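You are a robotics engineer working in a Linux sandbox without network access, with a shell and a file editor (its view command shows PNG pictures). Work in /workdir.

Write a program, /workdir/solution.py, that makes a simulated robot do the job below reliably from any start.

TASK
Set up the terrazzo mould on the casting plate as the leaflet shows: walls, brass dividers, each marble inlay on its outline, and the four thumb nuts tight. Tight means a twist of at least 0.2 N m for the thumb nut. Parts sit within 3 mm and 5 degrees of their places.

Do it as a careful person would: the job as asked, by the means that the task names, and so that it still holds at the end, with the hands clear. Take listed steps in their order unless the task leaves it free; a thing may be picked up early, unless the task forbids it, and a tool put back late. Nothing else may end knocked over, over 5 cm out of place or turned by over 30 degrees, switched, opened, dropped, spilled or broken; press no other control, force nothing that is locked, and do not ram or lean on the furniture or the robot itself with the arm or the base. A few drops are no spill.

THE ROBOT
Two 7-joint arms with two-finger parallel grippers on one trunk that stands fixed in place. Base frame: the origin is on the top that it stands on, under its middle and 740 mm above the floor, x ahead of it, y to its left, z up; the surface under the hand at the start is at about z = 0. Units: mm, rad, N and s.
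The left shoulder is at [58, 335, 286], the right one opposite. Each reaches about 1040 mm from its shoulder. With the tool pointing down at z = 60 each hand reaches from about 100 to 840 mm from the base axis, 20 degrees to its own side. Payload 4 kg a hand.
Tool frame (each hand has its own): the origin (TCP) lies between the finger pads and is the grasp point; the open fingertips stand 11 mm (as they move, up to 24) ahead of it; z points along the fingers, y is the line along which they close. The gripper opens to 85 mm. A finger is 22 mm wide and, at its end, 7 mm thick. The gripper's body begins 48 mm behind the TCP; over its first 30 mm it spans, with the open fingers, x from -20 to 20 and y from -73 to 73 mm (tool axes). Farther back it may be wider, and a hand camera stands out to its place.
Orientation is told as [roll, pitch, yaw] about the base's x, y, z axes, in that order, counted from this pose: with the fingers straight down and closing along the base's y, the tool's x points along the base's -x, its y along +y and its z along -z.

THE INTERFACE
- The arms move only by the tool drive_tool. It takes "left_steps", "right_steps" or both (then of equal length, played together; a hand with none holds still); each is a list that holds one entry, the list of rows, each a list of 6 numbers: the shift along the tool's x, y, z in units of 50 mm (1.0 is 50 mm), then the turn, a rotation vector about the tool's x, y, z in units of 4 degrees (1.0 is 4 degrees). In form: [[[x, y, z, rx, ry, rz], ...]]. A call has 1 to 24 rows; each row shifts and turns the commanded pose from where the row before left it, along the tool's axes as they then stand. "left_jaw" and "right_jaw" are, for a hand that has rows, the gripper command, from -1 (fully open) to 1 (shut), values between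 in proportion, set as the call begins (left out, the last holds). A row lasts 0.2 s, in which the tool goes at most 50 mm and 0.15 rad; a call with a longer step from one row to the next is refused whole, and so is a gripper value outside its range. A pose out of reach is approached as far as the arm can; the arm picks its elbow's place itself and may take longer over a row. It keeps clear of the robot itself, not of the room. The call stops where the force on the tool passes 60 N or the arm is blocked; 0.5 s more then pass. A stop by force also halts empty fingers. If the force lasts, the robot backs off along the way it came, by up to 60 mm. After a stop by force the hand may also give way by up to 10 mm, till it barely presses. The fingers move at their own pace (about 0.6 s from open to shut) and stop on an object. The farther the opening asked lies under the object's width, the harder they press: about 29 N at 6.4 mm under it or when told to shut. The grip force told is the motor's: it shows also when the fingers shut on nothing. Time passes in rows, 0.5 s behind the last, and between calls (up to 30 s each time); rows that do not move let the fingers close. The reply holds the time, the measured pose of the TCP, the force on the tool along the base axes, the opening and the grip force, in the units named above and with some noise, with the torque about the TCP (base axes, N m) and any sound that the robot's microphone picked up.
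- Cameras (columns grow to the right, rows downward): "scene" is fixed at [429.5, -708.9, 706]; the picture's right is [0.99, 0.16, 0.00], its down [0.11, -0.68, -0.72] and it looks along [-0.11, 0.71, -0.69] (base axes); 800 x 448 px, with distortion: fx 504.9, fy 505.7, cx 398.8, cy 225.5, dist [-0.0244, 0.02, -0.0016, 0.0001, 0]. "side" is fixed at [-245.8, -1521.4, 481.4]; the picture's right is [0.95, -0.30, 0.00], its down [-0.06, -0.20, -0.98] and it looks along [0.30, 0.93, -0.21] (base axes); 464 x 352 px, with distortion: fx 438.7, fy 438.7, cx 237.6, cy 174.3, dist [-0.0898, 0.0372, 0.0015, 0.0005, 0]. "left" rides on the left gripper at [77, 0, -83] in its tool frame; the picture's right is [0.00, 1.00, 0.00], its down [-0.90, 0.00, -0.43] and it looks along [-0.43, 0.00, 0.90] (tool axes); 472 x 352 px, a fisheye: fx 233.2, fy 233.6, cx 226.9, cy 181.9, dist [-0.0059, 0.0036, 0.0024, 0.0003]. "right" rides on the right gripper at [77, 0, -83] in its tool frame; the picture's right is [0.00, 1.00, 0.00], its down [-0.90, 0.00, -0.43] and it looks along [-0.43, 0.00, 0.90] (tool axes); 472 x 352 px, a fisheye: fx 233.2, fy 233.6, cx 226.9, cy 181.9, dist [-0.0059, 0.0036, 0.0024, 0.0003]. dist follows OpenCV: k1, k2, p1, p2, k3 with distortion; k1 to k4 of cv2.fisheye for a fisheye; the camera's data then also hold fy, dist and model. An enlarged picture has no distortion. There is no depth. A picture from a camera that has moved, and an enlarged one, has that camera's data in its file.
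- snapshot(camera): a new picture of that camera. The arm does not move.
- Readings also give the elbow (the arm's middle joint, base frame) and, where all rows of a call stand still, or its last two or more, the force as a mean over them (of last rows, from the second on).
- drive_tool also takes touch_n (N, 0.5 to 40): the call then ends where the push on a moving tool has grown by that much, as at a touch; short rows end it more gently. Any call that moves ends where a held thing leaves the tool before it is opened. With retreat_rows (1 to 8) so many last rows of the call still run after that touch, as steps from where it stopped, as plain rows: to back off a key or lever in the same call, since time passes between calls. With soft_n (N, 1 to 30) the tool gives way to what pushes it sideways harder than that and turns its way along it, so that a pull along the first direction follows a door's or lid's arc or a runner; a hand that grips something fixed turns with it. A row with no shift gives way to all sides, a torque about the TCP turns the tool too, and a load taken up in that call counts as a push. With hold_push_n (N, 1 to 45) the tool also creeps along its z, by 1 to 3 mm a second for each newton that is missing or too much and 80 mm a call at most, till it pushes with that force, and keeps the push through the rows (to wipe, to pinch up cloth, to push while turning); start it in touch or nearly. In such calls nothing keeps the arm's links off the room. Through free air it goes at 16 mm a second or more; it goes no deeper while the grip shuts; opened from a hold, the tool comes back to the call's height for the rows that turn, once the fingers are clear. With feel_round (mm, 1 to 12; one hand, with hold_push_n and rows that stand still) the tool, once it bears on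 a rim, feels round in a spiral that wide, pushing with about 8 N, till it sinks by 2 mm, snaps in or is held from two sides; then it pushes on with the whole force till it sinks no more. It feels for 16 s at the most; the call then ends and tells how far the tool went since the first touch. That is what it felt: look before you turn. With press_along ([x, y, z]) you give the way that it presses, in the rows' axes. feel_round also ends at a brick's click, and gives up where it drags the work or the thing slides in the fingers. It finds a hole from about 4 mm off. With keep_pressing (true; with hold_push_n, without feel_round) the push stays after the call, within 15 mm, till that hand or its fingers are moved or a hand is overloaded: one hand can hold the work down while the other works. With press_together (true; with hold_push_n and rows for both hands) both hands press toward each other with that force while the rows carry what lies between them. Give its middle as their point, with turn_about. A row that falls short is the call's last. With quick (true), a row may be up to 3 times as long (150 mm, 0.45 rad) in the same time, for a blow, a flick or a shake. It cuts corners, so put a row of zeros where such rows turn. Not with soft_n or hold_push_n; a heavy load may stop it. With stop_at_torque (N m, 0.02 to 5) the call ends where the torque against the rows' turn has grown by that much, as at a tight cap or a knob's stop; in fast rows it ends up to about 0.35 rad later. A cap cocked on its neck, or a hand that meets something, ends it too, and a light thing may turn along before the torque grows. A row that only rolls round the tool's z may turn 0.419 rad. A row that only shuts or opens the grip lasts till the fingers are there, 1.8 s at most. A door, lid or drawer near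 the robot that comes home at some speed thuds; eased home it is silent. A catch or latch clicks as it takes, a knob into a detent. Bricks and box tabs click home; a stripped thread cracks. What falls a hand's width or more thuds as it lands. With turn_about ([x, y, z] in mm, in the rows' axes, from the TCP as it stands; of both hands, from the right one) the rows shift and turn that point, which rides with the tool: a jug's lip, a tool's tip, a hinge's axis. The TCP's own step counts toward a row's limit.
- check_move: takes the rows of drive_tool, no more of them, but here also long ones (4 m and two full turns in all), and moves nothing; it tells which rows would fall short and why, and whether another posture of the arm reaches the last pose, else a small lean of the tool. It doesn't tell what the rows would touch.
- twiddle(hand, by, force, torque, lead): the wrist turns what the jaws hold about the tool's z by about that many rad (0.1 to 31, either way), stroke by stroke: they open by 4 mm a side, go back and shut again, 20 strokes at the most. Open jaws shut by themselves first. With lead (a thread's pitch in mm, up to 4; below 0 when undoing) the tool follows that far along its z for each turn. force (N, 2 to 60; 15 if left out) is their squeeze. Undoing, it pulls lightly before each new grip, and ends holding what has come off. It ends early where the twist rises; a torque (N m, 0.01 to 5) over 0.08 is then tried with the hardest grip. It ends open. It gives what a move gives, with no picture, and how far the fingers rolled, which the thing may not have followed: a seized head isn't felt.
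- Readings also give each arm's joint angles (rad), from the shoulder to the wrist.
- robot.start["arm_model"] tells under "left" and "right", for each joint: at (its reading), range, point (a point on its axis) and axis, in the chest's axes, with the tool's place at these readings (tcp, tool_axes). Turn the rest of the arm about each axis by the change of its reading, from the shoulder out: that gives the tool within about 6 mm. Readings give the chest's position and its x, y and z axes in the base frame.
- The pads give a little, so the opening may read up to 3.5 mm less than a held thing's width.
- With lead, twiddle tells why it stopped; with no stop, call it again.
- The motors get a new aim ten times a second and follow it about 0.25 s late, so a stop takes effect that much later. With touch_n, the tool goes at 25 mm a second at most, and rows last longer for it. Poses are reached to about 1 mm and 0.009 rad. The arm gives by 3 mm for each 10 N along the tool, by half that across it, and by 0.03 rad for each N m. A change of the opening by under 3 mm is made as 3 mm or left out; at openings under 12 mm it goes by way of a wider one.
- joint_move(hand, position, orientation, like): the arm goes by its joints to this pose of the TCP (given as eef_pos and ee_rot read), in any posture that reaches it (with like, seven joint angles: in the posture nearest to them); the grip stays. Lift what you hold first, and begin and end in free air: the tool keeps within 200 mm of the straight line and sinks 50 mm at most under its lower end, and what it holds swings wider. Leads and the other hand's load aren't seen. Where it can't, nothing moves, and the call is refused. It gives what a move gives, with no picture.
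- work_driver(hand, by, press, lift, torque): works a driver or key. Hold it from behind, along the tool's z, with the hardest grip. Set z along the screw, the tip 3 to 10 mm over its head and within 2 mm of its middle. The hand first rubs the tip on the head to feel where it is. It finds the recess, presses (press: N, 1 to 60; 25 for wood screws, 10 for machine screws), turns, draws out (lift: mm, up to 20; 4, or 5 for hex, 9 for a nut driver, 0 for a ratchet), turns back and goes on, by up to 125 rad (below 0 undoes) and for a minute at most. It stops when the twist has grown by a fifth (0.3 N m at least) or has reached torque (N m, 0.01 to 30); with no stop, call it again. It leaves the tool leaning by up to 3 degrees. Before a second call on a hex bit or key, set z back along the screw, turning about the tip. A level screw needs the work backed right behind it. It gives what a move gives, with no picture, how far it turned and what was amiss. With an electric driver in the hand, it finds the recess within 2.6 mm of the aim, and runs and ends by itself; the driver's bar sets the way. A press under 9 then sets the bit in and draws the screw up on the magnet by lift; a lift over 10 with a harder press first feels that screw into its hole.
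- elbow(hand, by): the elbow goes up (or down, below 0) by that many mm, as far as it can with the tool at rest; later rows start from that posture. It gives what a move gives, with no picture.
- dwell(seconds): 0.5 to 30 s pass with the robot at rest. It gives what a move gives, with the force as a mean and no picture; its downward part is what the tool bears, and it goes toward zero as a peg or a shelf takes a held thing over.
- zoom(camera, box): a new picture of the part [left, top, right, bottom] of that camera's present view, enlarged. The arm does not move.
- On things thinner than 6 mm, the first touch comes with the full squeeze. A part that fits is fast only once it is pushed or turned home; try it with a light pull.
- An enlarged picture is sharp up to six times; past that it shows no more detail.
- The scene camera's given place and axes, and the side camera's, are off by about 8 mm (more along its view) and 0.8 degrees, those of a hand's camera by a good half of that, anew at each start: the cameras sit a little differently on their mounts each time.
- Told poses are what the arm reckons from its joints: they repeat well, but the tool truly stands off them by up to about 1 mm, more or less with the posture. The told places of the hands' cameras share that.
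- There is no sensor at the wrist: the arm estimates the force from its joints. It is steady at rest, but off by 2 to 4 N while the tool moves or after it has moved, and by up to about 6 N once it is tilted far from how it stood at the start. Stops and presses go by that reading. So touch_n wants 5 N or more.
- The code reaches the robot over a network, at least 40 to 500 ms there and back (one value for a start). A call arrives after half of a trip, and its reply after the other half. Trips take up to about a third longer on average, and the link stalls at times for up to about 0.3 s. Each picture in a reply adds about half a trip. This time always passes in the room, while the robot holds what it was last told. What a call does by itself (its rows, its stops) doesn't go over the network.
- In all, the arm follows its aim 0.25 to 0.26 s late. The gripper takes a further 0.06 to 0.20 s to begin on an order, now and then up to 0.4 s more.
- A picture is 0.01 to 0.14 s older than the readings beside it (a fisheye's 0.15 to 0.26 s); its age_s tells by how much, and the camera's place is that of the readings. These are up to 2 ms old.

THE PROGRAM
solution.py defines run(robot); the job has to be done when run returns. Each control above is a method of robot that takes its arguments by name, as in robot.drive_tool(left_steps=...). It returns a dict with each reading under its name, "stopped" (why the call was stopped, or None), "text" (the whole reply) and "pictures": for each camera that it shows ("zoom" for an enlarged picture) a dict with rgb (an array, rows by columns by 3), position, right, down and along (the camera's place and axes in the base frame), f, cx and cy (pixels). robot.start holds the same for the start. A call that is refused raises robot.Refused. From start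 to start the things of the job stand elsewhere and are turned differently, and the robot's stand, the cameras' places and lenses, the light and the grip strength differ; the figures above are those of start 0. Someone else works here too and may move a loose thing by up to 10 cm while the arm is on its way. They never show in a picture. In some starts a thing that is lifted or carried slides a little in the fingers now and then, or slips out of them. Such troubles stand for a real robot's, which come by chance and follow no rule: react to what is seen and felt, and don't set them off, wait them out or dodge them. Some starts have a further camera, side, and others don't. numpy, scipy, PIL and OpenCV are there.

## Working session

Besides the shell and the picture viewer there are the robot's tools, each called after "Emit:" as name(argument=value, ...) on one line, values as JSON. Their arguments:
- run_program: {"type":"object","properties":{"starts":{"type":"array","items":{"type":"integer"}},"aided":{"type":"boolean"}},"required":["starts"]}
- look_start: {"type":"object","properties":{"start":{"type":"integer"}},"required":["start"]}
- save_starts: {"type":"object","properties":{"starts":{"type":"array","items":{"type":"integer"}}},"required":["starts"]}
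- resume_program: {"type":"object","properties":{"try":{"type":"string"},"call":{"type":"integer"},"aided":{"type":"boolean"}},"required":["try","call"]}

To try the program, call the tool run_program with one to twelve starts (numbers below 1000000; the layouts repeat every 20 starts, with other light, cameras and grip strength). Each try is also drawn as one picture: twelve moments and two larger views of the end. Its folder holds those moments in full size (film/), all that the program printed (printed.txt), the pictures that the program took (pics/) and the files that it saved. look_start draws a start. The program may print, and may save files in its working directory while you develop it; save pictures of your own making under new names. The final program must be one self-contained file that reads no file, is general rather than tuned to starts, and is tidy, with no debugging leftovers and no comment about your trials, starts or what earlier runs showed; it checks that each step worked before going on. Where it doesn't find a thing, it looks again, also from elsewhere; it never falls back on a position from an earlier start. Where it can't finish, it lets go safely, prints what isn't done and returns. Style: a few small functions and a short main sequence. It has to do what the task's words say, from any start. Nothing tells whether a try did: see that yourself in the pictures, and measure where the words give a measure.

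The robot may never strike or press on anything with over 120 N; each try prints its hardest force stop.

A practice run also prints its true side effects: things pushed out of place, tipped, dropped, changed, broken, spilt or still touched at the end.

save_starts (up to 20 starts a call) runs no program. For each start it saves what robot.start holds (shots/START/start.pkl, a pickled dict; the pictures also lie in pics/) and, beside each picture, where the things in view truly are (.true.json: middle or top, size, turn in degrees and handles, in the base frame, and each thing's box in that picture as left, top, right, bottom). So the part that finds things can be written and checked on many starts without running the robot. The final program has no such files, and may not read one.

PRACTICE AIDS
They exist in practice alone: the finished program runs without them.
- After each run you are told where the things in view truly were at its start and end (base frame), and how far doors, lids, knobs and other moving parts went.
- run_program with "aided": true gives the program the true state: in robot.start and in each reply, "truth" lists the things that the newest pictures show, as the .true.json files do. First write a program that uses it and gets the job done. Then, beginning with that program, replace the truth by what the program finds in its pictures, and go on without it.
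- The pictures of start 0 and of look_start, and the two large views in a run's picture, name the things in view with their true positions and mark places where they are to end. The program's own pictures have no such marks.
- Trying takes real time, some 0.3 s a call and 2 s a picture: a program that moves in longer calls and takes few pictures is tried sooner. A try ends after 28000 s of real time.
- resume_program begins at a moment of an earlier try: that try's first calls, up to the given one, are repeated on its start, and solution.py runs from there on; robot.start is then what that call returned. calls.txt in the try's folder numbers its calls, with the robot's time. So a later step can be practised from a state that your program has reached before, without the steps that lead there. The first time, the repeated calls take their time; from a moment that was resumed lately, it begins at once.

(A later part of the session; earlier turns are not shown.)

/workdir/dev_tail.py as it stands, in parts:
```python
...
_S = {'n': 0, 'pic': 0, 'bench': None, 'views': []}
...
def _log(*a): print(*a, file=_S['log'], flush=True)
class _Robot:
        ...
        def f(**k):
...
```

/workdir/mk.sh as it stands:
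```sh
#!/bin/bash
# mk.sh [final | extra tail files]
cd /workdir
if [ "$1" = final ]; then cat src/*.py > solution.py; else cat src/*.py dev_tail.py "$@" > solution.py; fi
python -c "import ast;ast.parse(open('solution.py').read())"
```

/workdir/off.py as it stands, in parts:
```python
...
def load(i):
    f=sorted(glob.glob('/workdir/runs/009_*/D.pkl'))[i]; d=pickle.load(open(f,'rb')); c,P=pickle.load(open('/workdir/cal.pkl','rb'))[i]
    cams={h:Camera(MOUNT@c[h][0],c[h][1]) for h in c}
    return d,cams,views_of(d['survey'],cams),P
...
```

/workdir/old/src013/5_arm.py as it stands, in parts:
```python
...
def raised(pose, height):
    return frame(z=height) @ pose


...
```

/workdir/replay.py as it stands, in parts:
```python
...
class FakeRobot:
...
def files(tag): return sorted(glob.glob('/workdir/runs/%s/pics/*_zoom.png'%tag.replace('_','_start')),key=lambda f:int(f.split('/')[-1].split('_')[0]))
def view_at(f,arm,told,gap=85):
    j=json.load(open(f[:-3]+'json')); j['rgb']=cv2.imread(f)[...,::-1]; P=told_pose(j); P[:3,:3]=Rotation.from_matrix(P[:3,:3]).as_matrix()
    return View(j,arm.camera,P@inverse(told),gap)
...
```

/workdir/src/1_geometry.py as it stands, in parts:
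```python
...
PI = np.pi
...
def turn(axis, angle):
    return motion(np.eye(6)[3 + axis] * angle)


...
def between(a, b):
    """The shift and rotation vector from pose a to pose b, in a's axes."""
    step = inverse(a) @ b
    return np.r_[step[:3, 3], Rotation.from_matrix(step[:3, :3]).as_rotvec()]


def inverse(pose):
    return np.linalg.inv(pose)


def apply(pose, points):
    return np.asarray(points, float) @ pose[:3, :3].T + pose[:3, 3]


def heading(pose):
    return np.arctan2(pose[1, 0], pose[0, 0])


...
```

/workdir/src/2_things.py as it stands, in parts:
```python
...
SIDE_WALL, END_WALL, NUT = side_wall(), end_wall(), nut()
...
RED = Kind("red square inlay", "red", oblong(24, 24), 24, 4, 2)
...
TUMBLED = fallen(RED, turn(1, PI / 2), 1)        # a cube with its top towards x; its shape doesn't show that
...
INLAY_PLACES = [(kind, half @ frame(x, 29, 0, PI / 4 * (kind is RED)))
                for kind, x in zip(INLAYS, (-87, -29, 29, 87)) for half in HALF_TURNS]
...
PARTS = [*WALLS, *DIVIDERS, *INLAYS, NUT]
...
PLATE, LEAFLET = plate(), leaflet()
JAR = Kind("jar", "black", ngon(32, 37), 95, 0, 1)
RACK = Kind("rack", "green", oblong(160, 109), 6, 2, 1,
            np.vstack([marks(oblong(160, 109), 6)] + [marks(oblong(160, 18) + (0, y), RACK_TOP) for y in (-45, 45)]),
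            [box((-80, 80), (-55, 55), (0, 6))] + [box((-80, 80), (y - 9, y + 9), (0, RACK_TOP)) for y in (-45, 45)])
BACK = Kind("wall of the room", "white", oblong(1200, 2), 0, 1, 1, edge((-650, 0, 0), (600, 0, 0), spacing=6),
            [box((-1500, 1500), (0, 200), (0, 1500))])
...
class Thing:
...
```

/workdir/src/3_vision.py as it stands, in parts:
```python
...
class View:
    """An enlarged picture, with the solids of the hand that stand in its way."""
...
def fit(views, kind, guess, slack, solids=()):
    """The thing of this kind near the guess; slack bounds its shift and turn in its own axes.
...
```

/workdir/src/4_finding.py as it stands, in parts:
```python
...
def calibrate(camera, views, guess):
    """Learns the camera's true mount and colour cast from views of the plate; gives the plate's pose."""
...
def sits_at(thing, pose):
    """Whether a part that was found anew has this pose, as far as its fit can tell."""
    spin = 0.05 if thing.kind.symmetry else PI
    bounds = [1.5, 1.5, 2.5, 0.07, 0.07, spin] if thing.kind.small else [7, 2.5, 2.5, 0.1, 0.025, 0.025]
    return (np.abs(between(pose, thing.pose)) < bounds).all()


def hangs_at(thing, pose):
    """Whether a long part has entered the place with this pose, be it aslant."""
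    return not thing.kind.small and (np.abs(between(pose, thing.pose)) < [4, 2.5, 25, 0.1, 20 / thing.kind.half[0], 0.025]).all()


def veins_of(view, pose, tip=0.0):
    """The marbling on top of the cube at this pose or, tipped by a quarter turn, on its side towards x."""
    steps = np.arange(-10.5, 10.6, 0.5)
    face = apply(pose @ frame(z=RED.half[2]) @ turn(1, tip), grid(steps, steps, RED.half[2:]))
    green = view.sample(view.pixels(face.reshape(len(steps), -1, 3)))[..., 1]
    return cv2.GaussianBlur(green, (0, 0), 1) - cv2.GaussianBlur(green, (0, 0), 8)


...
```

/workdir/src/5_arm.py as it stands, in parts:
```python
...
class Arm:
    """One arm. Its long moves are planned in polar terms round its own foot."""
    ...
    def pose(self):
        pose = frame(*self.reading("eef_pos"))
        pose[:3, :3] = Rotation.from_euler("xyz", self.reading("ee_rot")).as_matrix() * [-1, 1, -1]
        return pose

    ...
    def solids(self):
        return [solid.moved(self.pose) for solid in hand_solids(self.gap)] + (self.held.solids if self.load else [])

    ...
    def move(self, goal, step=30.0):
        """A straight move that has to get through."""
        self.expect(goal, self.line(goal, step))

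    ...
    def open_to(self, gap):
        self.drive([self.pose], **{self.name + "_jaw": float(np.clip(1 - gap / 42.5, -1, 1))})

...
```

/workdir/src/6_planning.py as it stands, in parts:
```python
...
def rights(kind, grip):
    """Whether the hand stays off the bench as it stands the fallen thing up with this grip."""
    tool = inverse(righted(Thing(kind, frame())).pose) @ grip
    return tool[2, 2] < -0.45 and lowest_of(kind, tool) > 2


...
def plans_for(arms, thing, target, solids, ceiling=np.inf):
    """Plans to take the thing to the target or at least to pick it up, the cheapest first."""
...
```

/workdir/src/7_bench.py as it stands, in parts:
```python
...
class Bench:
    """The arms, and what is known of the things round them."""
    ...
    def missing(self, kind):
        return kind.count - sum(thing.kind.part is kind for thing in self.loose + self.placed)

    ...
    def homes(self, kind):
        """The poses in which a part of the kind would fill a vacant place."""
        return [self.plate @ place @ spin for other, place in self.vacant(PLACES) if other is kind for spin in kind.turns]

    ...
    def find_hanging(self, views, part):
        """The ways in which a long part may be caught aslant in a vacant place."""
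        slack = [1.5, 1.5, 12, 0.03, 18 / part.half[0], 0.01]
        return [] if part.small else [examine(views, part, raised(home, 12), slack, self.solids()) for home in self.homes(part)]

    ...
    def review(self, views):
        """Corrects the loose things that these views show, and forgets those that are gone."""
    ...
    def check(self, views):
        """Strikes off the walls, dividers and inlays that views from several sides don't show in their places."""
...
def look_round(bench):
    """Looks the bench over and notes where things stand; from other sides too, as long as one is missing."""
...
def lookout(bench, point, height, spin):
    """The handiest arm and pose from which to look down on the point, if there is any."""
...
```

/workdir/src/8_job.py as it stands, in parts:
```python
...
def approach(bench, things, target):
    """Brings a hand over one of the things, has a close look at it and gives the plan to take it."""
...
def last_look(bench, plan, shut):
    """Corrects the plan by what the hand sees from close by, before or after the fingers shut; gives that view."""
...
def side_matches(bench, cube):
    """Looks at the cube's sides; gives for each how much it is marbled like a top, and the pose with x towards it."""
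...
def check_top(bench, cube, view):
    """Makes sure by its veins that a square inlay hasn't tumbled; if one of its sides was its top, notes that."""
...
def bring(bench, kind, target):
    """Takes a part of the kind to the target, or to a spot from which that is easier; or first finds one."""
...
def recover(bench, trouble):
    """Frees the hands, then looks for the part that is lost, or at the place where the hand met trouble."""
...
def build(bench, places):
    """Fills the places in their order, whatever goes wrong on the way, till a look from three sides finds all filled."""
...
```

```bash
cd /workdir; cat replay.py; cat t91.py | head -50; sed -n '/^class Camera/,/^def /p' src/3_vision.py | head -90; grep -n -A28 "def view(self" src/5_arm.py; grep -n -A16 "def __init__" src/5_arm.py
```

```text
# rebuilds a dev state (states.pkl) from a clean try's first pictures
import sys,glob,json,pickle,numpy as np,cv2
exec(''.join(open(f).read() for f in sorted(glob.glob('/workdir/src/[1-9]_*.py'))))
class FakeRobot:
    def __init__(s,i): s.start=pickle.load(open(f'/workdir/shots/{i}/start.pkl','rb'))
def name(k): return k.name
def files(tag): return sorted(glob.glob('/workdir/runs/%s/pics/*_zoom.png'%tag.replace('_','_start')),key=lambda f:int(f.split('/')[-1].split('_')[0]))
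def view_at(f,arm,told,gap=85):
    j=json.load(open(f[:-3]+'json')); j['rgb']=cv2.imread(f)[...,::-1]; P=told_pose(j); P[:3,:3]=Rotation.from_matrix(P[:3,:3]).as_matrix()
    return View(j,arm.camera,P@inverse(told),gap)
def rebuild(tag):
    b=Bench(FakeRobot(tag.split('_')[1])); L,R=b.arms; told={a.name:a.camera.mount.copy() for a in b.arms}; fs=files(tag)
    V=[view_at(f,a,told[a.name]) for f,a in zip(fs,[L]*6+[R]*12+[L]*6)]
    g=find_plate(V[:12]); poses=[calibrate(R.camera,V[12:18],g),calibrate(L.camera,V[18:24],g)]
    b.plate=poses[0]@motion(between(*poses)/2); b.furniture=[Thing(PLATE,b.plate)]; b.furniture+=find_furniture(V[:12],b.plate,b.solids())
    for part in PARTS: b.enter(b.find_level(V[:12],part,any_way=False))
    return b,told
if __name__=='__main__':
    tag=sys.argv[1]; b,told=rebuild(tag)
    st=dict(n=0,plate=b.plate,told=told,cams={a.name:(a.camera.mount,a.camera.balance) for a in b.arms},**{k:[(t.kind.name,t.pose) for t in getattr(b,k)] for k in('furniture','loose','placed')})
    pickle.dump(st,open('/workdir/runs/%s/states.pkl'%tag.replace('_','_start'),'wb')); print(b.plate[:3,3],[(t.kind.name,t.pose[:2,3].round().tolist()) for t in b.loose])
import pickle,numpy as np,cv2,itertools
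exec(open('solution.py').read())
R=[r for r in pickle.load(open('cubes.pkl','rb')) if r['score']>0.5 and (r['tag'],r['n']) not in(('035_78',710),)]
def face(view,pose,lo,hi):
    s=np.arange(-10.5,10.6,0.5); pts=apply(pose,grid(s,s,[12])).reshape(len(s),-1,3)
    g=view.sample(view.pixels(pts))[...,1]
    return cv2.GaussianBlur(g,(0,0),lo)-cv2.GaussianBlur(g,(0,0),hi)
def match(a,b,m): return max(cv2.matchTemplate(a,np.ascontiguousarray(np.rot90(b[m:-m,m:-m],k)),cv2.TM_CCOEFF_NORMED).max() for k in range(4))
for r in R:
    r['view']=View(r['pic'],Camera(*r['cam']),r['tcp'],r['gap']); r['mid']=r['pose']@frame(z=12); r['rot']=turn(1,np.sign(apply(inverse(r['mid']),r['view'].pose[:3,3])[0])*PI/2)
for lo,hi,m in((1,8,3),(1,8,6),(1,5,4),(1,5,6),(1.5,5,6),(1,3,5),(1,12,6)):
    T=[face(r['view'],r['mid'],lo,hi) for r in R]; S=[face(r['view'],r['mid']@r['rot'],lo,hi) for r in R]
    same=[match(T[j],T[i],m) for i,j in itertools.combinations(range(len(R)),2) if R[i]['tag']==R[j]['tag']]
    anyt=[match(T[j],T[i],m) for i,j in itertools.combinations(range(len(R)),2)]
    side=[match(S[j],T[i],m) for i in range(0,len(R),2) for j in range(len(R))]
    p=lambda x,q:np.percentile(x,q).round(2)
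    print(lo,hi,m,'same run',p(same,[0,5,25,50]),'any',p(anyt,[0,1,5,50]),'side',p(side,[50,95,99,100]))
class Camera:
    """What is known of a hand's camera: its pose in the tool frame, and its colour cast."""
    mount: np.ndarray
    balance: np.ndarray = field(default_factory=lambda: np.ones(3))


def told_pose(picture):
193:    def view(self, box):
194-        """An enlarged picture of a part of the hand camera's view."""
195-        box = np.clip(box, 0, self.lens["rgb"].shape[1::-1] * 2)
196-        picture = self.ask("zoom", camera=self.name, box=[int(side) for side in box])["pictures"]["zoom"]
197-        return View(picture, self.camera, self.pose, self.gap)
198-
199-    def view_of(self, points):
200-        local = apply(inverse(self.pose @ self.camera.mount), points)
201-        angle = np.minimum(np.arctan2(norm(local[:, :2]), local[:, 2]), 0.8)
202-        pixels = unit(local[:, :2]) * angle[:, None] * self.lens["f"] + (self.lens["cx"], self.lens["cy"])
203-        pixels = np.clip(pixels, 20, np.array(self.lens["rgb"].shape[1::-1]) - 20)
204-        return self.view(np.r_[pixels.min(0) - 20, pixels.max(0) + 20])
205-
206-    def wide_views(self):
207-        return [self.view(box) for box in ([50, 45, 240, 235], [214, 45, 404, 235])]
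23:    def __init__(self, robot, name, readings):
24-        self.robot, self.name, self.readings = robot, name, readings
25-        self.load = None         # the thing that it holds, with its pose in the tool frame
26-        self.mate = None         # the other arm
27-        model = robot.start["arm_model"][name]
28-        self.shoulder = np.r_[model["point"][0][:2], 0] + robot.start["chest position"]
29-        self.swing_sense = np.sign(model["axis"][0][2])
30-        self.roll_sense = np.sign(np.dot(model["axis"][6], model["tool_axes"][2]))
31-        self.side = np.sign(self.shoulder[1])
32-        self.column = post(50, 0, 340, *self.shoulder[:2])
33-        self.lens = robot.start["pictures"][name]
34-        self.camera = Camera(inverse(self.pose) @ told_pose(self.lens))
35-        self.rest = frame(110, self.side * 630, HIGH, self.side * PI / 2) @ DOWN
36-
37-    def reading(self, what):
38-        return self.readings[f"{self.name}_{what}"]
39-
```

```bash
cd /workdir; sed -n '/^def told_pose/,/^def fit/p' src/3_vision.py | head -70; cat > t94.py <<'E'
from replay import *
np.set_printoptions(precision=2,suppress=True,linewidth=170)
st=pickle.load(open('runs/037_start119/states.pkl','rb')); K={k.name:k for k in PARTS+[PLATE,RACK,JAR,LEAFLET,BACK]}
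b=Bench(FakeRobot(119)); b.plate=st['plate']
for a in b.arms: a.camera.mount,a.camera.balance=st['cams'][a.name]; print(a.name,between(st['told'][a.name],a.camera.mount)*[1,1,1,57,57,57])
for k in('furniture','loose'): setattr(b,k,[Thing(K[n],p) for n,p in st[k]])
del b.loose[1]
for tag,sets in(('037_119',((111,112,115,116,121,122),)),('039_119',((89,90,93,94,98,99),(111,112,118,119,123,124),(851,852,858,859,863,864)))):
 F={int(f.split('/')[-1].split('_')[0]):f for f in files(tag)}
 for ns in sets:
  for arm in b.arms:
    V=[view_at(F[n],arm,st['told'][arm.name]) for n in ns]
    P=[fit([v],PLATE,b.plate,[5,5,0,0,0,0.02]) for v in V]
    print(tag,ns[0],arm.name,[(round(p.score,2),between(b.plate,p.pose)[:2]) for p in P])
    H=b.find_hanging(V,SIDE_WALL)[:1]
    print('    ',[(round(t.score,2),between(h,t.pose)*[1,1,1,57,57,57],hangs_at(t,h)) for t,h in zip(H,b.homes(SIDE_WALL))])
E
timeout 200 python t94.py
```

```text
def told_pose(picture):
    pose = np.eye(4)
    pose[:3] = np.c_[picture["right"], picture["down"], picture["along"], picture["position"]]
    return pose


class View:
    """An enlarged picture, with the solids of the hand that stand in its way."""

    def __init__(self, picture, camera, tool, gap):
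        self.camera, self.tool, self.hand = camera, tool, [solid.moved(tool) for solid in hand_solids(gap)]
        self.focal, self.centre = picture["f"], np.array([picture["cx"], picture["cy"]])
        rgb = picture["rgb"].astype(np.float32)
        self.rgb = cv2.GaussianBlur(rgb * (170 / np.percentile(rgb.mean(2), 70)), (0, 0), 0.9)
        self.size = np.array(rgb.shape[1::-1])
        self.maps = None

    @property
    def pose(self):
        return self.tool @ self.camera.mount

    def pixels(self, points):
        local = apply(inverse(self.pose), points)
        return local[..., :2] / np.maximum(local[..., 2:], 1.0) * self.focal + self.centre

    def sees(self, points, solids=()):
        pixels = self.pixels(points)
        seen = ((pixels > 3) & (pixels < self.size - 4)).all(-1)
        for solid in [*self.hand, *solids]:
            seen[seen] = ~solid.hides(points[seen], self.pose[:3, 3])
        return seen

    def sample(self, pixels, image=None):
        pixels = pixels.astype(np.float32)
        return cv2.remap(self.rgb if image is None else image, pixels[..., 0], pixels[..., 1], cv2.INTER_CUBIC,
                         borderMode=cv2.BORDER_REPLICATE)

    def edge_maps(self):
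        """How much each pixel looks like a step, in eight directions, and like a dark line."""
        if self.maps is None:
            gy, gx = np.gradient(self.rgb, axis=(0, 1))
            steps = np.array([norm(gx * np.cos(a) + gy * np.sin(a)) for a in np.arange(8) * PI / 8], np.float32)
            steps = np.maximum(steps - 0.7 * np.roll(steps, 4, 0), 0)
            line = cv2.morphologyEx(self.rgb.mean(2), cv2.MORPH_BLACKHAT, np.ones((9, 9), np.uint8))
            self.maps = np.array([cv2.GaussianBlur(m / (m + 12), (0, 0), 1.0) for m in [*steps, line]])
        return self.maps


class Trace:
    """A model's edges as they should lie in one view, and how they move with the model."""

    def __init__(self, view, edges, pose, solids):
        eye = apply(inverse(pose), view.pose[:3, 3])
        ray = unit(eye - edges[:, :3])
        first, second = (ray * edges[:, 6:9]).sum(1), (ray * edges[:, 9:12]).sum(1)
        facing = np.where(edges[:, 12] == 2, first * second < 0, np.maximum(first, second) > 0.12)
        edges = edges[facing & (norm(np.cross(ray, edges[:, 3:6])) > 0.2)]
        edges = edges[view.sees(apply(pose, edges[:, :3]), solids)]
        self.view, self.points, self.line = view, edges[:, :3], edges[:, 12] == 1
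        self.pixels = self.project(pose)
        self.normal = unit(view.pixels(apply(pose, self.points + edges[:, 3:6] * 0.1)) - self.pixels)[:, ::-1] * [1, -1]
        self.flow = np.stack([(self.project(pose @ motion(d * 1e-4)) - self.pixels) * 1e4 for d in np.eye(6)], -1)

    def project(self, pose):
        return self.view.pixels(apply(pose, self.points))

    def rate(self, twists, stride):
        """The edge strength under the model for each of many small motions."""
        maps, pick = self.view.edge_maps(), slice(None, None, stride)
        direction = np.round(np.arctan2(self.normal[pick, 1], self.normal[pick, 0]) * 8 / PI).astype(int) % 8
left [-0.75 -0.44  9.28  0.48 -0.74 -0.17]
right [-1.28  3.86  0.23 -0.06 -0.41  0.13]
037_119 111 left [(np.float32(0.94), array([-0.46, -0.42])), (np.float32(0.86), array([-0.36, -0.21])), (np.float32(0.93), array([-0.7 ,  0.45])), (np.float32(0.95), array([-0.66,  0.46])), (np.float32(0.92), array([-1.03, -0.57])), (np.float32(0.94), array([-0.95, -0.61]))]
     [(np.float64(0.82), array([-0.11,  0.02,  7.49,  0.24, -2.69,  0.21]), np.True_)]
037_119 111 right [(np.float32(0.39), array([-4.29,  4.56])), (np.float32(0.34), array([-4.51, -0.61])), (np.float32(0.44), array([-1.22, -2.16])), (np.float32(0.39), array([ 2.64, -1.69])), (np.float32(0.51), array([2.93, 8.46])), (np.float32(0.34), array([-1.82,  6.74]))]
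     [(np.float64(0.51), array([-1.06, -0.88, 23.85, -0.98, -2.91, -0.03]), np.True_)]
Traceback (most recent call last):
  File "/workdir/t94.py", line 12, in <module>
    V=[view_at(F[n],arm,st['told'][arm.name]) for n in ns]
               ~^^^
KeyError: 89
```

```bash
cd /workdir; ls runs/039_start119/pics | grep png | sort -n | head -70 | tr '\n' ' '; sed -n 84,92p runs/039_start119/calls.txt | cut -c1-200; sed -n 1,2p runs/039_start119/calls.txt | cut -c1-200; python - <<'E'
import pickle
f=open('runs/039_start119/views.pkl','rb'); v=pickle.load(f); print(type(v), v.keys() if hasattr(v,'keys') else len(v))
E
grep -n -A8 "def _saw" dev_tail.py
```

```text
112_zoom.png 113_zoom.png 116_zoom.png 117_zoom.png 122_zoom.png 123_zoom.png 138_zoom.png 139_zoom.png 146_zoom.png 147_zoom.png 151_zoom.png 152_zoom.png 169_zoom.png 170_zoom.png 174_zoom.png 175_zoom.png 179_zoom.png 180_zoom.png 187_zoom.png 188_zoom.png 195_zoom.png 196_zoom.png 200_zoom.png 201_zoom.png 209_zoom.png 210_zoom.png 213_zoom.png 214_zoom.png 219_zoom.png 220_zoom.png 227_zoom.png 228_zoom.png 234_zoom.png 235_zoom.png 240_zoom.png 241_zoom.png 248_zoom.png 249_zoom.png 252_zoom.png 253_zoom.png 256_zoom.png 257_zoom.png 260_zoom.png 261_zoom.png 265_zoom.png 266_zoom.png 273_zoom.png 274_zoom.png 278_zoom.png 279_zoom.png 287_zoom.png 288_zoom.png 291_zoom.png 292_zoom.png 296_zoom.png 297_zoom.png 313_zoom.png 314_zoom.png 320_zoom.png 321_zoom.png 326_zoom.png 327_zoom.png 335_zoom.png 336_zoom.png 339_zoom.png 340_zoom.png 344_zoom.png 345_zoom.png 351_zoom.png 352_zoom.png 84 173.2 s drive_tool
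85 174.7 s drive_tool
86 180.2 s drive_tool
87 182.1 s drive_tool
88 183.5 s drive_tool
89 183.6 s zoom
90 183.7 s zoom
91 188.2 s drive_tool
92 189.0 s drive_tool
1 5.4 s drive_tool
2 9.0 s drive_tool
<class 'dict'> dict_keys(['n', 'jpg', 'f', 'c', 'truth', 'hand', 'tcp', 'gap'])
37:def _saw(v, arm, box):
38-    v.number = _S['n']
39-    with open('views.pkl', 'ab') as f:
40-        _pickle.dump(dict(n=_S['n'], jpg=cv2.imencode('.png', v.raw)[1], f=v.focal, c=v.centre, truth=_S.get('truth'), hand=arm.name, tcp=arm.pose, gap=arm.gap), f)
41-_vi = View.__init__
42-def _vinit(s, picture, *a): _vi(s, picture, *a); s.raw = picture['rgb']
43-View.__init__ = _vinit
44-def _true(t, wide=False):
45-    tr = sum(_S.get('recent', []), []) if wide else _S.get('truth') or []
```

```bash
cd /workdir; cat > t94.py <<'E'
from replay import *
np.set_printoptions(precision=2,suppress=True,linewidth=170)
st=pickle.load(open('runs/037_start119/states.pkl','rb')); K={k.name:k for k in PARTS+[PLATE,RACK,JAR,LEAFLET,BACK]}
b=Bench(FakeRobot(119)); b.plate=st['plate']
for a in b.arms: a.camera.mount,a.camera.balance=st['cams'][a.name]
for k in('furniture','loose'): setattr(b,k,[Thing(K[n],p) for n,p in st[k]])
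del b.loose[1]
R={}
with open('runs/039_start119/views.pkl','rb') as f:
    with contextlib.suppress(EOFError):
        while True: r=pickle.load(f); R[r['n']]=r
A={a.name:a for a in b.arms}
def V_(n): r=R[n]; return View(dict(f=r['f'],cx=r['c'][0],cy=r['c'][1],rgb=cv2.imdecode(r['jpg'],1)),A[r['hand']].camera,r['tcp'],r['gap'])
for ns in((89,90,93,94,98,99),(111,112,118,119,123,124),(851,852,858,859,863,864)):
    V=[V_(n) for n in ns]
    P=[fit([v],PLATE,b.plate,[5,5,0,0,0,0.02]) for v in V]
    print(ns[0],R[ns[0]]['hand'],[(round(float(p.score),2),between(b.plate,p.pose)[:2]) for p in P])
    H=b.find_hanging(V,SIDE_WALL)[:1]
    print('    ',[(round(t.score,2),between(h,t.pose)*[1,1,1,57,57,57],hangs_at(t,h)) for t,h in zip(H,b.homes(SIDE_WALL))])
    print('   own calibration', end=' '); m0=A[R[ns[0]]['hand']].camera.mount.copy(); cam=A[R[ns[0]]['hand']].camera
    try:
        calibrate(cam,V,b.plate); print(between(m0,cam.mount)*[1,1,1,57,57,57])
        H=b.find_hanging(V,SIDE_WALL)[:1]
        print('    ',[(round(t.score,2),between(h,t.pose)*[1,1,1,57,57,57],hangs_at(t,h),sits_at(t,h)) for t,h in zip(H,b.homes(SIDE_WALL))])
    except Trouble as t: print(t)
    cam.mount=m0
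E
timeout 200 python t94.py; cat runs/039_start119/pics/112_zoom.json | head -c 900; echo; cat runs/037_start119/pics/111_zoom.json | head -c 900
```

```text
89 left [(0.94, array([ 1.  , -1.59])), (0.89, array([ 1.12, -1.46])), (0.92, array([1.84, 1.47])), (0.95, array([1.85, 1.45])), (0.94, array([-1.63, -0.38])), (0.93, array([-1.47, -0.37]))]
     [(np.float64(0.55), array([ 1.13,  0.49,  5.57, -0.04, -2.62,  0.11]), np.True_)]
   own calibration [-0.34  0.21  0.25 -0.19 -0.2  -0.12]
     [(np.float64(0.83), array([ 0.98,  0.35,  8.26,  0.05, -2.73,  0.23]), np.True_, np.False_)]
111 left [(0.95, array([ 0.7, -1.2])), (0.86, array([ 0.75, -1.01])), (0.93, array([1.41, 1.56])), (0.96, array([1.31, 1.57])), (0.93, array([-1.94,  0.28])), (0.93, array([-1.84,  0.27]))]
     [(np.float64(0.55), array([ 0.6 ,  0.69, -2.57, -0.01,  0.24,  0.12]), np.True_)]
   own calibration [-0.72 -0.38  0.38 -0.26 -0.1  -0.09]
     [(np.float64(0.84), array([ 0.82,  0.7 , -0.52,  0.42,  0.05,  0.27]), np.True_, np.True_)]
851 left [(0.94, array([ 0.24, -0.72])), (0.96, array([ 0.28, -0.73])), (0.92, array([1.47, 1.62])), (0.93, array([1.61, 1.62])), (0.93, array([-1.78,  0.42])), (0.9, array([-1.87,  0.4 ]))]
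     [(np.float64(0.46), array([0.06, 1.08, 0.59, 2.15, 1.2 , 0.07]), np.True_)]
   own calibration [-0.51 -0.99  0.55 -0.41 -0.2  -0.04]
     [(np.float64(0.82), array([-0.65,  0.46, -0.4 ,  0.29,  0.01,  0.03]), np.True_, np.True_)]
{"position": [225.3, -116.8, 300.4], "right": [-0.8657, 0.5004, -0.0001], "down": [0.4522, 0.7824, 0.4284], "along": [0.2144, 0.3709, -0.9036], "f": 396.0, "cx": 446.6, "cy": 350.6, "age_s": 0.229}
{"position": [225.0, -116.3, 300.2], "right": [-0.8628, 0.5056, 0.0003], "down": [0.4569, 0.7794, 0.4286], "along": [0.2164, 0.3699, -0.9035], "f": 396.0, "cx": 446.6, "cy": 350.6, "age_s": 0.229}
```

```bash
cd /workdir; cat > exp_tail.py <<'E'
import time as _tm
class _Late(BaseException): pass
_ask0 = Arm.ask
_T0 = _tm.time()
def _ask1(self, *a, **k):
    if _tm.time() - _T0 > 800: raise _Late()
    return _ask0(self, *a, **k)
Arm.ask = _ask1
def _main(robot):
    try: _main1(robot)
    except _Late: _log('==== LATE')
def _main1(robot):
    b = Bench(robot); look_round(b)
    places = [p for p in INLAY_PLACES if p[0] is RED]; target = b.plate @ places[0][1]
    rng = np.random.default_rng(int(abs(b.loose[0].pose[0, 3]) * 100))
    for cube in [t for t in b.loose if t.kind is RED][:1]:
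        try:
            plan = approach(b, [cube], target); plan.arm.open_to(plan.opening); plan.arm.move(raised(plan.grasp, 22))
            check_top(b, cube, last_look(b, plan, shut=False))
            plans = [(next(plans_for(b.arms, Thing(TUMBLED, cube.pose @ s), target, b.solids(but=cube)), None), s) for s in RED.turns]
            good = [s for p, s in plans if p and rights(TUMBLED, p.grip)]; _log('  TIP options', len(good))
            cube.kind, cube.pose = TUMBLED, cube.pose @ good[rng.integers(len(good))]
            bring(b, RED, target)
        except Trouble as t: recover(b, t)
    b.loose = [t for t in b.loose if t.kind.part is not RED] + [t for t in b.loose if t.kind.part is RED][::-1]
    _log('==== TIPPED'); build(b, places); _log('TRUTH', [(x['name'], x['centre'], x['yaw'], x['tilt']) for x in sum(_S['recent'], []) if 'square' in x['name']][-2:])
E
grep -n -A8 "def ask" src/5_arm.py; tail -32 dev_tail.py; ./mk.sh exp_tail.py
```

```text
64:    def ask(self, control, **arguments):
65-        try:
66-            return getattr(self.robot, control)(**arguments)
67-        except self.robot.Refused as refusal:
68-            raise Trouble(f"{control} was refused: {refusal}") from refusal
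69-
70-    def call(self, control, **arguments):
71-        """Runs a control that moves the arm, and checks that the load is still there."""
72-        reply = self.ask(control, **arguments)
def _lookfail(f):
    def g(*a):
        try: return f(*a)
        except Trouble: _S['failed'] = True; raise
    return g
look_for = _lookfail(look_for)
_wrap('look_for', _looking)
_wrap('look_closer', lambda b, p, h: (_dump(b), _log('  look_closer', np.round(p), h)))
def _check1(r, b, views):
    _S['quiet'] = False; gone = [t for t in _S['was'] if t not in b.placed]
    _log('  checked', [v.number for v in views], ' '.join(_S['offs']))
    if gone: _log('  !! STRUCK', [_brief(t) for t in gone])
_wrap('check', lambda b, v: _S.update(quiet=True, was=list(b.placed), offs=[]), _check1, owner=Bench)
_wrap('seen_off', after=lambda r, v, t, *a: _S.get('offs', []).append('%s %.2f %.1f;' % (t.kind.name[:2], _S['score'], r)))
_wrap('fit', after=lambda t, *a: _S.update(score=t.score))
_wrap('doubt', lambda b, t: _log('  DOUBT', _brief(t)), owner=Bench)
_ti = Trouble.__init__
def _tinit(s, what, lost=None): _ti(s, what, lost); _log('  !!', what[:150], 'call', _S['n'])
Trouble.__init__ = _tinit
_wrap('choose', after=lambda r, *a: _log('  plan', _name(r[0].thing.kind), _show(r[0]), _pp(r[0].pose)))
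_wrap('bring', lambda b, kind, place, *a: (_dump(b), _log('PUT', kind.name, _pp(inverse(b.plate) @ place)[:2], 'call', _S['n'], 'real %.0f' % (_time.time() - _S['t0']))))
for _n in ('pick', 'set_in', 'set_down', 'approach', 'tighten', 'inspect', 'free_hands', 'hand_over', 'withdraw'): _wrap(_n, lambda *a, _n=_n, **k: _log('  ' + _n))
_wrap('settle', after=lambda r, arm, goal: _log('    settled', _tw(arm.pose, goal)), owner=Arm)
_wrap('vein_match', after=lambda r, *a: _log('    VEINS %.2f' % r))
_wrap('press_home', lambda b, t: _log('  PRESS_HOME', _pp(t.pose)))
_run = run
def run(robot):
    _S['log'] = open('log.txt', 'w'); _S['t0'] = _time.time()
    try: globals().get('_main', _run)(_Robot(robot))
    except (Trouble, KeyboardInterrupt) as t: _log('GAVE UP', t)
    except Exception: _log(_tb.format_exc()); print(_tb.format_exc()[-120:])
    _dump(_S['bench']); _log('END real %.0f cpu %.0f calls %d pics %d' % (_time.time() - _S['t0'], _time.process_time(), _S['n'], _S['pic']))
```

Emit:
run_program(starts=[0,2,6], aided=true)

```text
start 0: the program ran to its end; ended at 224 s after 96 calls; force stops 0; side effects: none; picture: runs/040_start0/film.png
truly, at the start (base frame, mm): side wall middle [379.0, 230.0, 14.0], turned -179.0 degrees; end wall middle [374.0, 435.0, 14.0], turned 167.0 degrees; side wall middle [389.0, 295.0, 14.0], turned -179.0 degrees; end wall middle [188.0, 465.0, 14.0], turned 68.0 degrees; long divider middle [369.0, -230.0, 18.0], turned 0.0 degrees; short divider middle [385.0, -270.0, 18.0], turned 0.0 degrees; short divider middle [385.0, -310.0, 18.0], turned 0.0 degrees; short divider middle [385.0, -350.0, 18.0], turned 0.0 degrees; round inlay middle [91.0, 84.0, 12.0], turned -120.0 degrees; round inlay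 middle [196.0, 297.0, 12.0], turned -168.0 degrees; square inlay middle [220.0, -1.0, 12.0], turned -170.0 degrees; square inlay middle [476.0, -180.0, 12.0], turned 85.0 degrees; round inlay middle [246.0, -281.0, 12.0], turned 109.0 degrees; round inlay middle [534.0, 166.0, 12.0], turned 52.0 degrees; hexagon inlay middle [145.0, -132.0, 12.0], turned 134.0 degrees; hexagon inlay middle [161.0, 132.0, 12.0], turned -43.0 degrees
truly, at the end (base frame, mm): side wall middle [379.0, 230.0, 14.0], turned -179.0 degrees; end wall middle [374.0, 435.0, 14.0], turned 167.0 degrees; side wall middle [389.0, 295.0, 14.0], turned -179.0 degrees; end wall middle [188.0, 465.0, 14.0], turned 68.0 degrees; long divider middle [369.0, -230.0, 18.0], turned 0.0 degrees; short divider middle [385.0, -270.0, 18.0], turned 0.0 degrees; short divider middle [385.0, -310.0, 18.0], turned 0.0 degrees; short divider middle [385.0, -350.0, 18.0], turned 0.0 degrees; round inlay middle [91.0, 84.0, 12.0], turned -120.0 degrees; round inlay middle [196.0, 297.0, 12.0], turned -168.0 degrees; square inlay middle [220.0, -1.0, 12.0], turned -170.0 degrees; square inlay middle [476.0, -180.0, 12.0], turned 85.0 degrees; round inlay middle [246.0, -281.0, 12.0], turned 109.0 degrees; round inlay middle [534.0, 166.0, 12.0], turned 52.0 degrees; hexagon inlay middle [145.0, -132.0, 12.0], turned 134.0 degrees; hexagon inlay middle [161.0, 132.0, 12.0], turned -43.0 degrees
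          ~~~~~~~~~~~~~~~~~~~~~~~~~~~~~~~~~~~~~~~~~~~~~~~~~~~~~~~~~~~~~~~~~~~~~~~^^^^^^
ValueError: True is not in list

start 2: the program ran to its end; ended at 189 s after 81 calls; force stops 0; side effects: none; picture: runs/040_start2/film.png
truly, at the start (base frame, mm): side wall middle [354.0, 13.0, 14.0], turned -177.0 degrees; end wall middle [254.0, 160.0, 14.0], turned -161.0 degrees; side wall middle [345.0, 96.0, 14.0], turned -178.0 degrees; end wall middle [410.0, 342.0, 14.0], turned 63.0 degrees; long divider middle [385.0, -430.0, 18.0], turned 0.0 degrees; short divider middle [385.0, -470.0, 18.0], turned 0.0 degrees; short divider middle [385.0, -510.0, 18.0], turned 0.0 degrees; short divider middle [385.0, -550.0, 18.0], turned 0.0 degrees; round inlay middle [477.0, -393.0, 12.0], turned -109.0 degrees; round inlay middle [194.0, -158.0, 12.0], turned -114.0 degrees; square inlay middle [149.0, -426.0, 12.0], turned 139.0 degrees; square inlay middle [239.0, -310.0, 12.0], turned -79.0 degrees; round inlay middle [339.0, -384.0, 12.0], turned 126.0 degrees; round inlay middle [111.0, -247.0, 12.0], turned -92.0 degrees; hexagon inlay middle [142.0, -19.0, 12.0], turned -18.0 degrees; hexagon inlay middle [49.0, -431.0, 12.0], turned 7.0 degrees
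truly, at the end (base frame, mm): side wall middle [354.0, 13.0, 14.0], turned -177.0 degrees; end wall middle [254.0, 160.0, 14.0], turned -161.0 degrees; side wall middle [345.0, 96.0, 14.0], turned -178.0 degrees; end wall middle [410.0, 342.0, 14.0], turned 63.0 degrees; long divider middle [385.0, -430.0, 18.0], turned 0.0 degrees; short divider middle [385.0, -470.0, 18.0], turned 0.0 degrees; short divider middle [385.0, -510.0, 18.0], turned 0.0 degrees; short divider middle [385.0, -550.0, 18.0], turned 0.0 degrees; round inlay middle [477.0, -393.0, 12.0], turned -109.0 degrees; round inlay middle [194.0, -158.0, 12.0], turned -114.0 degrees; square inlay middle [149.0, -426.0, 12.0], turned 139.0 degrees; square inlay middle [239.0, -310.0, 12.0], turned -79.0 degrees; round inlay middle [339.0, -384.0, 12.0], turned 126.0 degrees; round inlay middle [111.0, -247.0, 12.0], turned -92.0 degrees; hexagon inlay middle [142.0, -19.0, 12.0], turned -18.0 degrees; hexagon inlay middle [49.0, -431.0, 12.0], turned 7.0 degrees
          ~~~~~~~~~~~~~~~~~~~~~~~~~~~~~~~~~~~~~~~~~~~~~~~~~~~~~~~~~~~~~~~~~~~~~~~^^^^^^
ValueError: True is not in list

start 6: the program ran to its end; ended at 209 s after 88 calls; force stops 0; side effects: none; picture: runs/040_start6/film.png
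truly, at the start (base frame, mm): side wall middle [248.0, 181.0, 14.0], turned -1.0 degrees; end wall middle [372.0, 441.0, 14.0], turned -66.0 degrees; side wall middle [376.0, 248.0, 14.0], turned 180.0 degrees; end wall middle [228.0, 441.0, 14.0], turned -7.0 degrees; long divider middle [377.0, -203.0, 12.0], turned -1.0 degrees; short divider middle [385.0, -270.0, 18.0], turned 0.0 degrees; short divider middle [385.0, -310.0, 18.0], turned 0.0 degrees; short divider middle [385.0, -350.0, 18.0], turned 0.0 degrees; round inlay middle [303.0, -411.0, 12.0], turned -95.0 degrees; round inlay middle [212.0, 366.0, 12.0], turned 176.0 degrees; square inlay middle [502.0, 148.0, 12.0], turned -3.0 degrees; square inlay middle [203.0, 15.0, 12.0], turned 121.0 degrees; round inlay middle [518.0, -154.0, 12.0], turned -27.0 degrees; round inlay middle [514.0, -56.0, 12.0], turned -112.0 degrees; hexagon inlay middle [170.0, 91.0, 12.0], turned 66.0 degrees; hexagon inlay middle [117.0, -210.0, 12.0], turned 6.0 degrees
truly, at the end (base frame, mm): side wall middle [248.0, 181.0, 14.0], turned -1.0 degrees; end wall middle [372.0, 441.0, 14.0], turned -66.0 degrees; side wall middle [376.0, 248.0, 14.0], turned 180.0 degrees; end wall middle [228.0, 441.0, 14.0], turned -7.0 degrees; long divider middle [377.0, -203.0, 12.0], turned -1.0 degrees; short divider middle [385.0, -270.0, 18.0], turned 0.0 degrees; short divider middle [385.0, -310.0, 18.0], turned 0.0 degrees; short divider middle [385.0, -350.0, 18.0], turned 0.0 degrees; round inlay middle [303.0, -411.0, 12.0], turned -95.0 degrees; round inlay middle [212.0, 366.0, 12.0], turned 176.0 degrees; square inlay middle [502.0, 148.0, 12.0], turned -3.0 degrees; square inlay middle [203.0, 15.0, 12.0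], turned 121.0 degrees; round inlay middle [518.0, -154.0, 12.0], turned -27.0 degrees; round inlay middle [514.0, -56.0, 12.0], turned -112.0 degrees; hexagon inlay middle [170.0, 91.0, 12.0], turned 66.0 degrees; hexagon inlay middle [117.0, -210.0, 12.0], turned 6.0 degrees
          ~~~~~~~~~~~~~~~~~~~~~~~~~~~~~~~~~~~~~~~~~~~~~~~~~~~~~~~~~~~~~~~~~~~~~~~^^^^^^
ValueError: True is not in list
```

```bash
cd /workdir; tail -25 runs/040_start0/log.txt | cut -c1-220; grep -n "_K\b\|def _name" dev_tail.py; sed -n '/^def fallen/,/^TUMBLED/p' src/2_things.py; grep -n "lies_of\|LIES\|\.righted\|\.gripped" src/*.py
```

```text
  File "solution.py", line 1967, in g
    r = f(*a, **k)
  File "solution.py", line 1864, in bring
    pick(bench, plan)
    ~~~~^^^^^^^^^^^^^
  File "solution.py", line 1967, in g
    r = f(*a, **k)
  File "solution.py", line 1696, in pick
    view = last_look(bench, plan, shut=False)
  File "solution.py", line 1627, in last_look
    seen = fit(views, kind.gripped, plan.pose, slack, solids)
  File "solution.py", line 1967, in g
    r = f(*a, **k)
  File "solution.py", line 1968, in g
    if after: after(r, *a, **k)
              ~~~~~^^^^^^^^^^^^
  File "solution.py", line 1992, in _fitted
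    _log('    fit', [v.number for v in views], _name(kind), '%.2f' % t.score, _pp(t.pose), 'd', _tw(guess, t.pose), _true(t))
                                               ~~~~~^^^^^^
  File "solution.py", line 1988, in _name
    def _name(k): return 'red square inlay/T' if k is TUMBLED else k.name + ('/%d' % [norm((l.rest - k.rest).ravel()) < 1e-6 for l in lies_of(k.part)].index(True) if k.righted else '')
                                                                                     ~~~~~~~~~~~~~~~~~~~~~~~~~~~~~~~~~~~~~~~~~~~~~~~~~~~~~~~~~~~~~~~~~~~~~~~^^^^^^
ValueError: True is not in list

END real 443 cpu 49 calls 96 pics 29
51:def _name(k): return 'red square inlay/T' if k is TUMBLED else k.name + ('/%d' % [norm((l.rest - k.rest).ravel()) < 1e-6 for l in lies_of(k.part)].index(True) if k.righted else '')
52:_K = {_name(k): k for k in PARTS + [TUMBLED, PLATE, RACK, JAR, LEAFLET, BACK] + [l for p in PARTS for l in lies_of(p)]}
61:    K = _K; b.plate = st['plate']; _S['n'] = st['n']
def fallen(kind, tip, symmetry, righted=None, more_edges=()):
    """The kind as it lies on the bench after tipping over by this turn."""
    edges = np.vstack([kind.edges, *more_edges])
    if kind.symmetry:
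        edges[:, 12] = 0
    points = apply(tip, edges[:, :3])
    low, size = points.min(0), np.ptp(points, axis=0)
    rest = frame(*-low - size * [0.5, 0.5, 0]) @ tip
    outline = oblong(*size[:2]) if symmetry else kind.outline
    return Kind(kind.name, kind.colour, outline, size[2], symmetry, kind.count, moved_edges(rest, edges),
                core=[solid.moved(rest) for solid in kind.core], righted=righted or kind, rest=rest)


@functools.cache
def lies_of(kind):
    """The ways in which a dropped part can come to rest other than upright."""
    if kind is NUT:
        collar = [prism(ngon(32, 8.2), -0.7, 7), marks(ngon(24, 4.35), -0.7, up=-1)]
        on_rim, leaning = [fallen(kind, turn(1, np.radians(angle)), 1, None, collar) for angle in (90, 58.5)]
        return [on_rim, leaning, fallen(kind, turn(1, PI), 0, on_rim, collar)]
    if kind in INLAYS:
        return [] if kind is RED else [fallen(kind, turn(1, PI / 2) @ turn(2, PI / 6), 2)]
    if kind in DIVIDERS:
        cuts = notches((-58, 0, 58), 1.9, (12, 22), 1.5) if kind is LONG_DIVIDER else notches([0, 0], 1.9, (2, 12), 1.5)
        face = np.vstack([cuts, edge((-kind.half[0], 2, 1.5), (kind.half[0], 2, 1.5))])
        return [fallen(kind, turn(0, -PI / 2), 1, None, [moved_edges(turn(0, PI / 2), face)])]
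    block = prism(oblong(*2 * kind.half[:2] - 0.3), 0.15, kind.height - 0.15, 4)
    slots_up, slots_down = [fallen(replace(kind, edges=block), turn(0, side * PI / 2), 1, kind) for side in (1, -1)]
    return [replace(slots_up, edges=np.vstack([slots_up.edges, slot_lines(kind)])), slots_down]


def slot_lines(wall):
    """The edges of the slots of a wall that lies with them upward."""
    slots = [((-58, 0, 58), 1.9), ((-121, 121), 5.5)] if wall is SIDE_WALL else [([0], 1.9)]
    return np.vstack([notches(places, half_width, (-11, 11), 2 * wall.half[1])[::3] for places, half_width in slots])


def plate():
    lines = [marks(shape, 0, style=1) for shape in PLATE_MARKS]
    tips = [marks(ngon(16, 3.35, x, y), STUD) for x, y in STUDS]
    solids = [box((-165, 165), (-100, 100), (-PLATE_TOP, 0))] + [post(4, 0, STUD, x, y) for x, y in STUDS]
    return Kind("plate", "white", oblong(330, 200), 0, 2, 1, np.vstack(lines + tips), solids)


def leaflet():
    """A sheet on a stand; its frame lies under the middle of the foot edge, with y to the back."""
    lean = frame(z=2) @ turn(0, np.radians(60))
    corners = apply(lean, [(-212, 304, 0), (-212, 0, 0), (212, 0, 0), (212, 304, 0)])
    edges = np.vstack([edge(a, b, [lean[:3, 2]] * 2, spacing=6) for a, b in zip(corners, corners[1:])])
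    solids = [box((-214, 214), (0, 306), (-8, 0)).moved(lean), box((-214, 214), (0, 200), (0, 4)),
              box((-214, 214), (40, 152), (0, 65)), box((-214, 214), (90, 152), (0, 150))]
    return Kind("leaflet", "white", oblong(424, 4), 2, 1, 1, edges, solids)


PLATE_TOP, STUD, RACK_TOP = 15.0, 41.3, 18.0
STUDS = [(x, y) for y in (70, -70) for x in (139, -139)]
SIDE_WALL, END_WALL, NUT = side_wall(), end_wall(), nut()
LONG_DIVIDER, SHORT_DIVIDER = divider("long divider", 238, 1, (58, 0)), divider("short divider", 123, 3)
BLACK = Kind("black hexagon inlay", "black", ngon(6, 15), 24, 6, 2)
BLUE = Kind("blue round inlay", "blue", ngon(32, 13), 24, 0, 2)
RED = Kind("red square inlay", "red", oblong(24, 24), 24, 4, 2)
GREEN = Kind("green round inlay", "green", ngon(32, 13), 24, 0, 2)
WALLS, DIVIDERS, INLAYS = [SIDE_WALL, END_WALL], [LONG_DIVIDER, SHORT_DIVIDER], [BLACK, BLUE, RED, GREEN]
TUMBLED = fallen(RED, turn(1, PI / 2), 1)        # a cube with its top towards x; its shape doesn't show that
src/2_things.py:162:        return self.righted.part if self.righted else self
src/2_things.py:237:def lies_of(kind):
src/4_finding.py:150:    up, down = lies_of(thing.kind.part)
src/4_finding.py:215:    guesses = [guess for guess in guesses if can_stand(Thing(kind, guess), solids)][:kind.count + (3 if kind.righted else 7)]
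src/4_finding.py:216:    spins = spins_of(kind, PI / 4 if kind.righted and kind.small else PI)
src/4_finding.py:233:    rolls = (0,) if kind.righted or kind.small else (0, 0.8, -0.8)
src/4_finding.py:236:    thing = best(fit_leaning(views, kind.gripped, thing.pose @ frame(slide), slack * [1.2, 0.2, 0.2, 0.2, 0.1, 0.1], solids)
src/4_finding.py:255:             for kind in [part] + lies_of(part) for spin in spins_of(kind, 0.7 if kind.small else PI) if spots]
src/6_planning.py:93:    return Thing(kind.righted, thing.pose @ kind.rest @ inverse(kind.righted.rest))
src/6_planning.py:105:    grips = upright_grips if not kind.righted else waist_grips if kind.small else edge_grips
src/6_planning.py:115:    if kind.righted or grip[2, 2] > -0.999:
src/6_planning.py:218:        return plan and (plan.target is not None or kind.righted)
src/7_bench.py:64:        if thing.kind.righted in WALLS and self.lost and self.lost.kind.part is thing.kind.part:
src/7_bench.py:80:        stands = [(kind, floor) for kind in [part] + lies_of(part) for floor in (0, PLATE_TOP)] if any_way else [(part, 0)]
src/7_bench.py:99:                ways = [frame()] if kind.righted in [*WALLS, RED] else spins_of(kind, PI)
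src/7_bench.py:108:                    thing.kind = lie_of_wall(views, thing, solids) if kind.righted in WALLS else kind
src/8_job.py:79:    things, looked = [thing for thing in things if thing.kind.righted or bench.on_plate(thing)] or things, None
src/8_job.py:101:    seen = fit(views, kind.gripped, plan.pose, slack, solids)
src/8_job.py:210:    if kind.righted and not kind.small:
src/8_job.py:213:    if kind.righted and rights(kind, inverse(arm.load.pose) @ frame(z=-0.8)):
src/8_job.py:238:    model, swing, thing = kind.gripped.moved(inverse(pivot)), 0.13 * (abs(pivot[0, 3]) > 10), None
```

```bash
cd /workdir; grep -v "^     #" runs/040_start2/log.txt | grep -E "VEINS|TIP|plan red|!!" | cut -c1-200; grep -n "^DOWN" src/*.py; grep -n -B1 -A8 "def gripped" src/2_things.py; sed -i "s|^def _name(k): return 'red square inlay/T' if k is TUMBLED else|def _name(k): return 'red square inlay/T' if k.righted is RED else|" dev_tail.py; cat > t95.py <<'E'
from replay import *
np.set_printoptions(precision=2,suppress=True,linewidth=170)
sts=[]
with open('runs/040_start2/states.pkl','rb') as f:
    with contextlib.suppress(EOFError):
        while True: sts.append(pickle.load(f))
st=sts[0]; K={k.name:k for k in PARTS+[PLATE,RACK,JAR,LEAFLET,BACK]}; K['red square inlay/T']=RED
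b=Bench(FakeRobot(2)); b.plate=st['plate']
for a in b.arms: a.camera.mount,a.camera.balance=st['cams'][a.name]
for k in('furniture','loose'): setattr(b,k,[Thing(K[n],p) for n,p in st[k]])
R=[]
with open('runs/040_start2/views.pkl','rb') as f:
    with contextlib.suppress(EOFError):
        while True: R.append(pickle.load(f))
A={a.name:a for a in b.arms}
def V_(r): return View(dict(f=r['f'],cx=r['c'][0],cy=r['c'][1],rgb=cv2.imdecode(r['jpg'],1)),A[r['hand']].camera,r['tcp'],r['gap'])
for cube in [t for t in b.loose if t.kind is RED]:
    for way in (cube.pose@s for s in RED.turns):
        for arm,pose in lookout(b,apply(way,[20,0,0]),way[2,3]+70,heading(way)): print(arm.name,'camera in cube frame',apply(inverse(way),(pose@arm.camera.mount)[:3,3]))
cube=[t for t in b.loose if t.kind is RED][0]; v=V_(R[-1]); cube.pose=fit([v],RED,cube.pose,[3,3,0,0,0,0.1]).pose
check_top(b,cube,v); print(len(b.veins)); check_top(b,cube,V_(R[-2])); print(len(b.veins))
Bench.visit=lambda *a:None; Arm.view_of=lambda s,p:v
print([round(float(m),2) for m,w in side_matches(b,cube)])
b.veins=[np.random.rand(*b.veins[0].shape).astype(np.float32)]
try: check_top(b,cube,v)
except Trouble as t: print(t,cube.kind is RED,len(b.veins))
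b.veins=[veins_of(v,cube.pose@turn(2,np.arctan2(*apply(inverse(cube.pose),v.pose[:3,3])[1::-1])//(PI/2)*(PI/2)+s),PI/2) for s in (0,PI/2)]
try: check_top(b,cube,v)
except Trouble as t: print(t,cube.kind is TUMBLED,len(b.veins))
b.review([v]); b.check([v]); print(cube in b.loose, cube.kind is TUMBLED, b.missing(RED), fit([v],TUMBLED.gripped,cube.pose,[2.5,2.5,0,0,0,0.07]).score)
E
timeout 100 python t95.py
```

```text
  plan red square inlay left c4.1 off0 d18 p0 r0 o39  [240.2, -310.2, -0.0, -0.0, -0.0, -169.6]
  plan red square inlay left c3.4 off0 d18 p0 r0 o39  [239.5, -310.1, 0.0, -0.0, -0.0, -168.8]
  TIP options 3
  plan red square inlay/T left c3.4 off-0 d12 p45 r0 o38 RELAY [240.0, -309.9, -0.0, 0.0, 0.0, 100.9]
  plan red square inlay/T left c2.9 off-2 d12 p45 r0 o38 RELAY [239.7, -310.6, 0.0, 0.0, 0.0, 101.6]
src/1_geometry.py:18:DOWN = np.diag([1.0, -1.0, -1.0, 1.0])
174-    @functools.cached_property
175:    def gripped(self):
176-        """The kind with more weight on its cross edges, which alone tell how it lies along the fingers."""
177-        across = (np.abs(self.edges[:, 4]) > 0.9) | self.small
178-        return replace(self, edges=np.vstack([self.edges[~across][::3], *[self.edges[across]] * 3]))
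179-
180-    def moved(self, pose):
181-        return replace(self, edges=moved_edges(pose, self.edges), core=[solid.moved(pose) for solid in self.core])
182-
183-
left camera in cube frame [ 84.55 -45.67 149.83]
left camera in cube frame [ 85.95  43.61 149.83]
left camera in cube frame [ 49.06  -1.24 149.83]
left camera in cube frame [ 99.06  -1.24 149.83]
1
2
[0.39, 0.34, 0.48, 0.3]
the red square inlay shows another face True 2
the red square inlay shows another face True 2
True True 0 0.92435426
```

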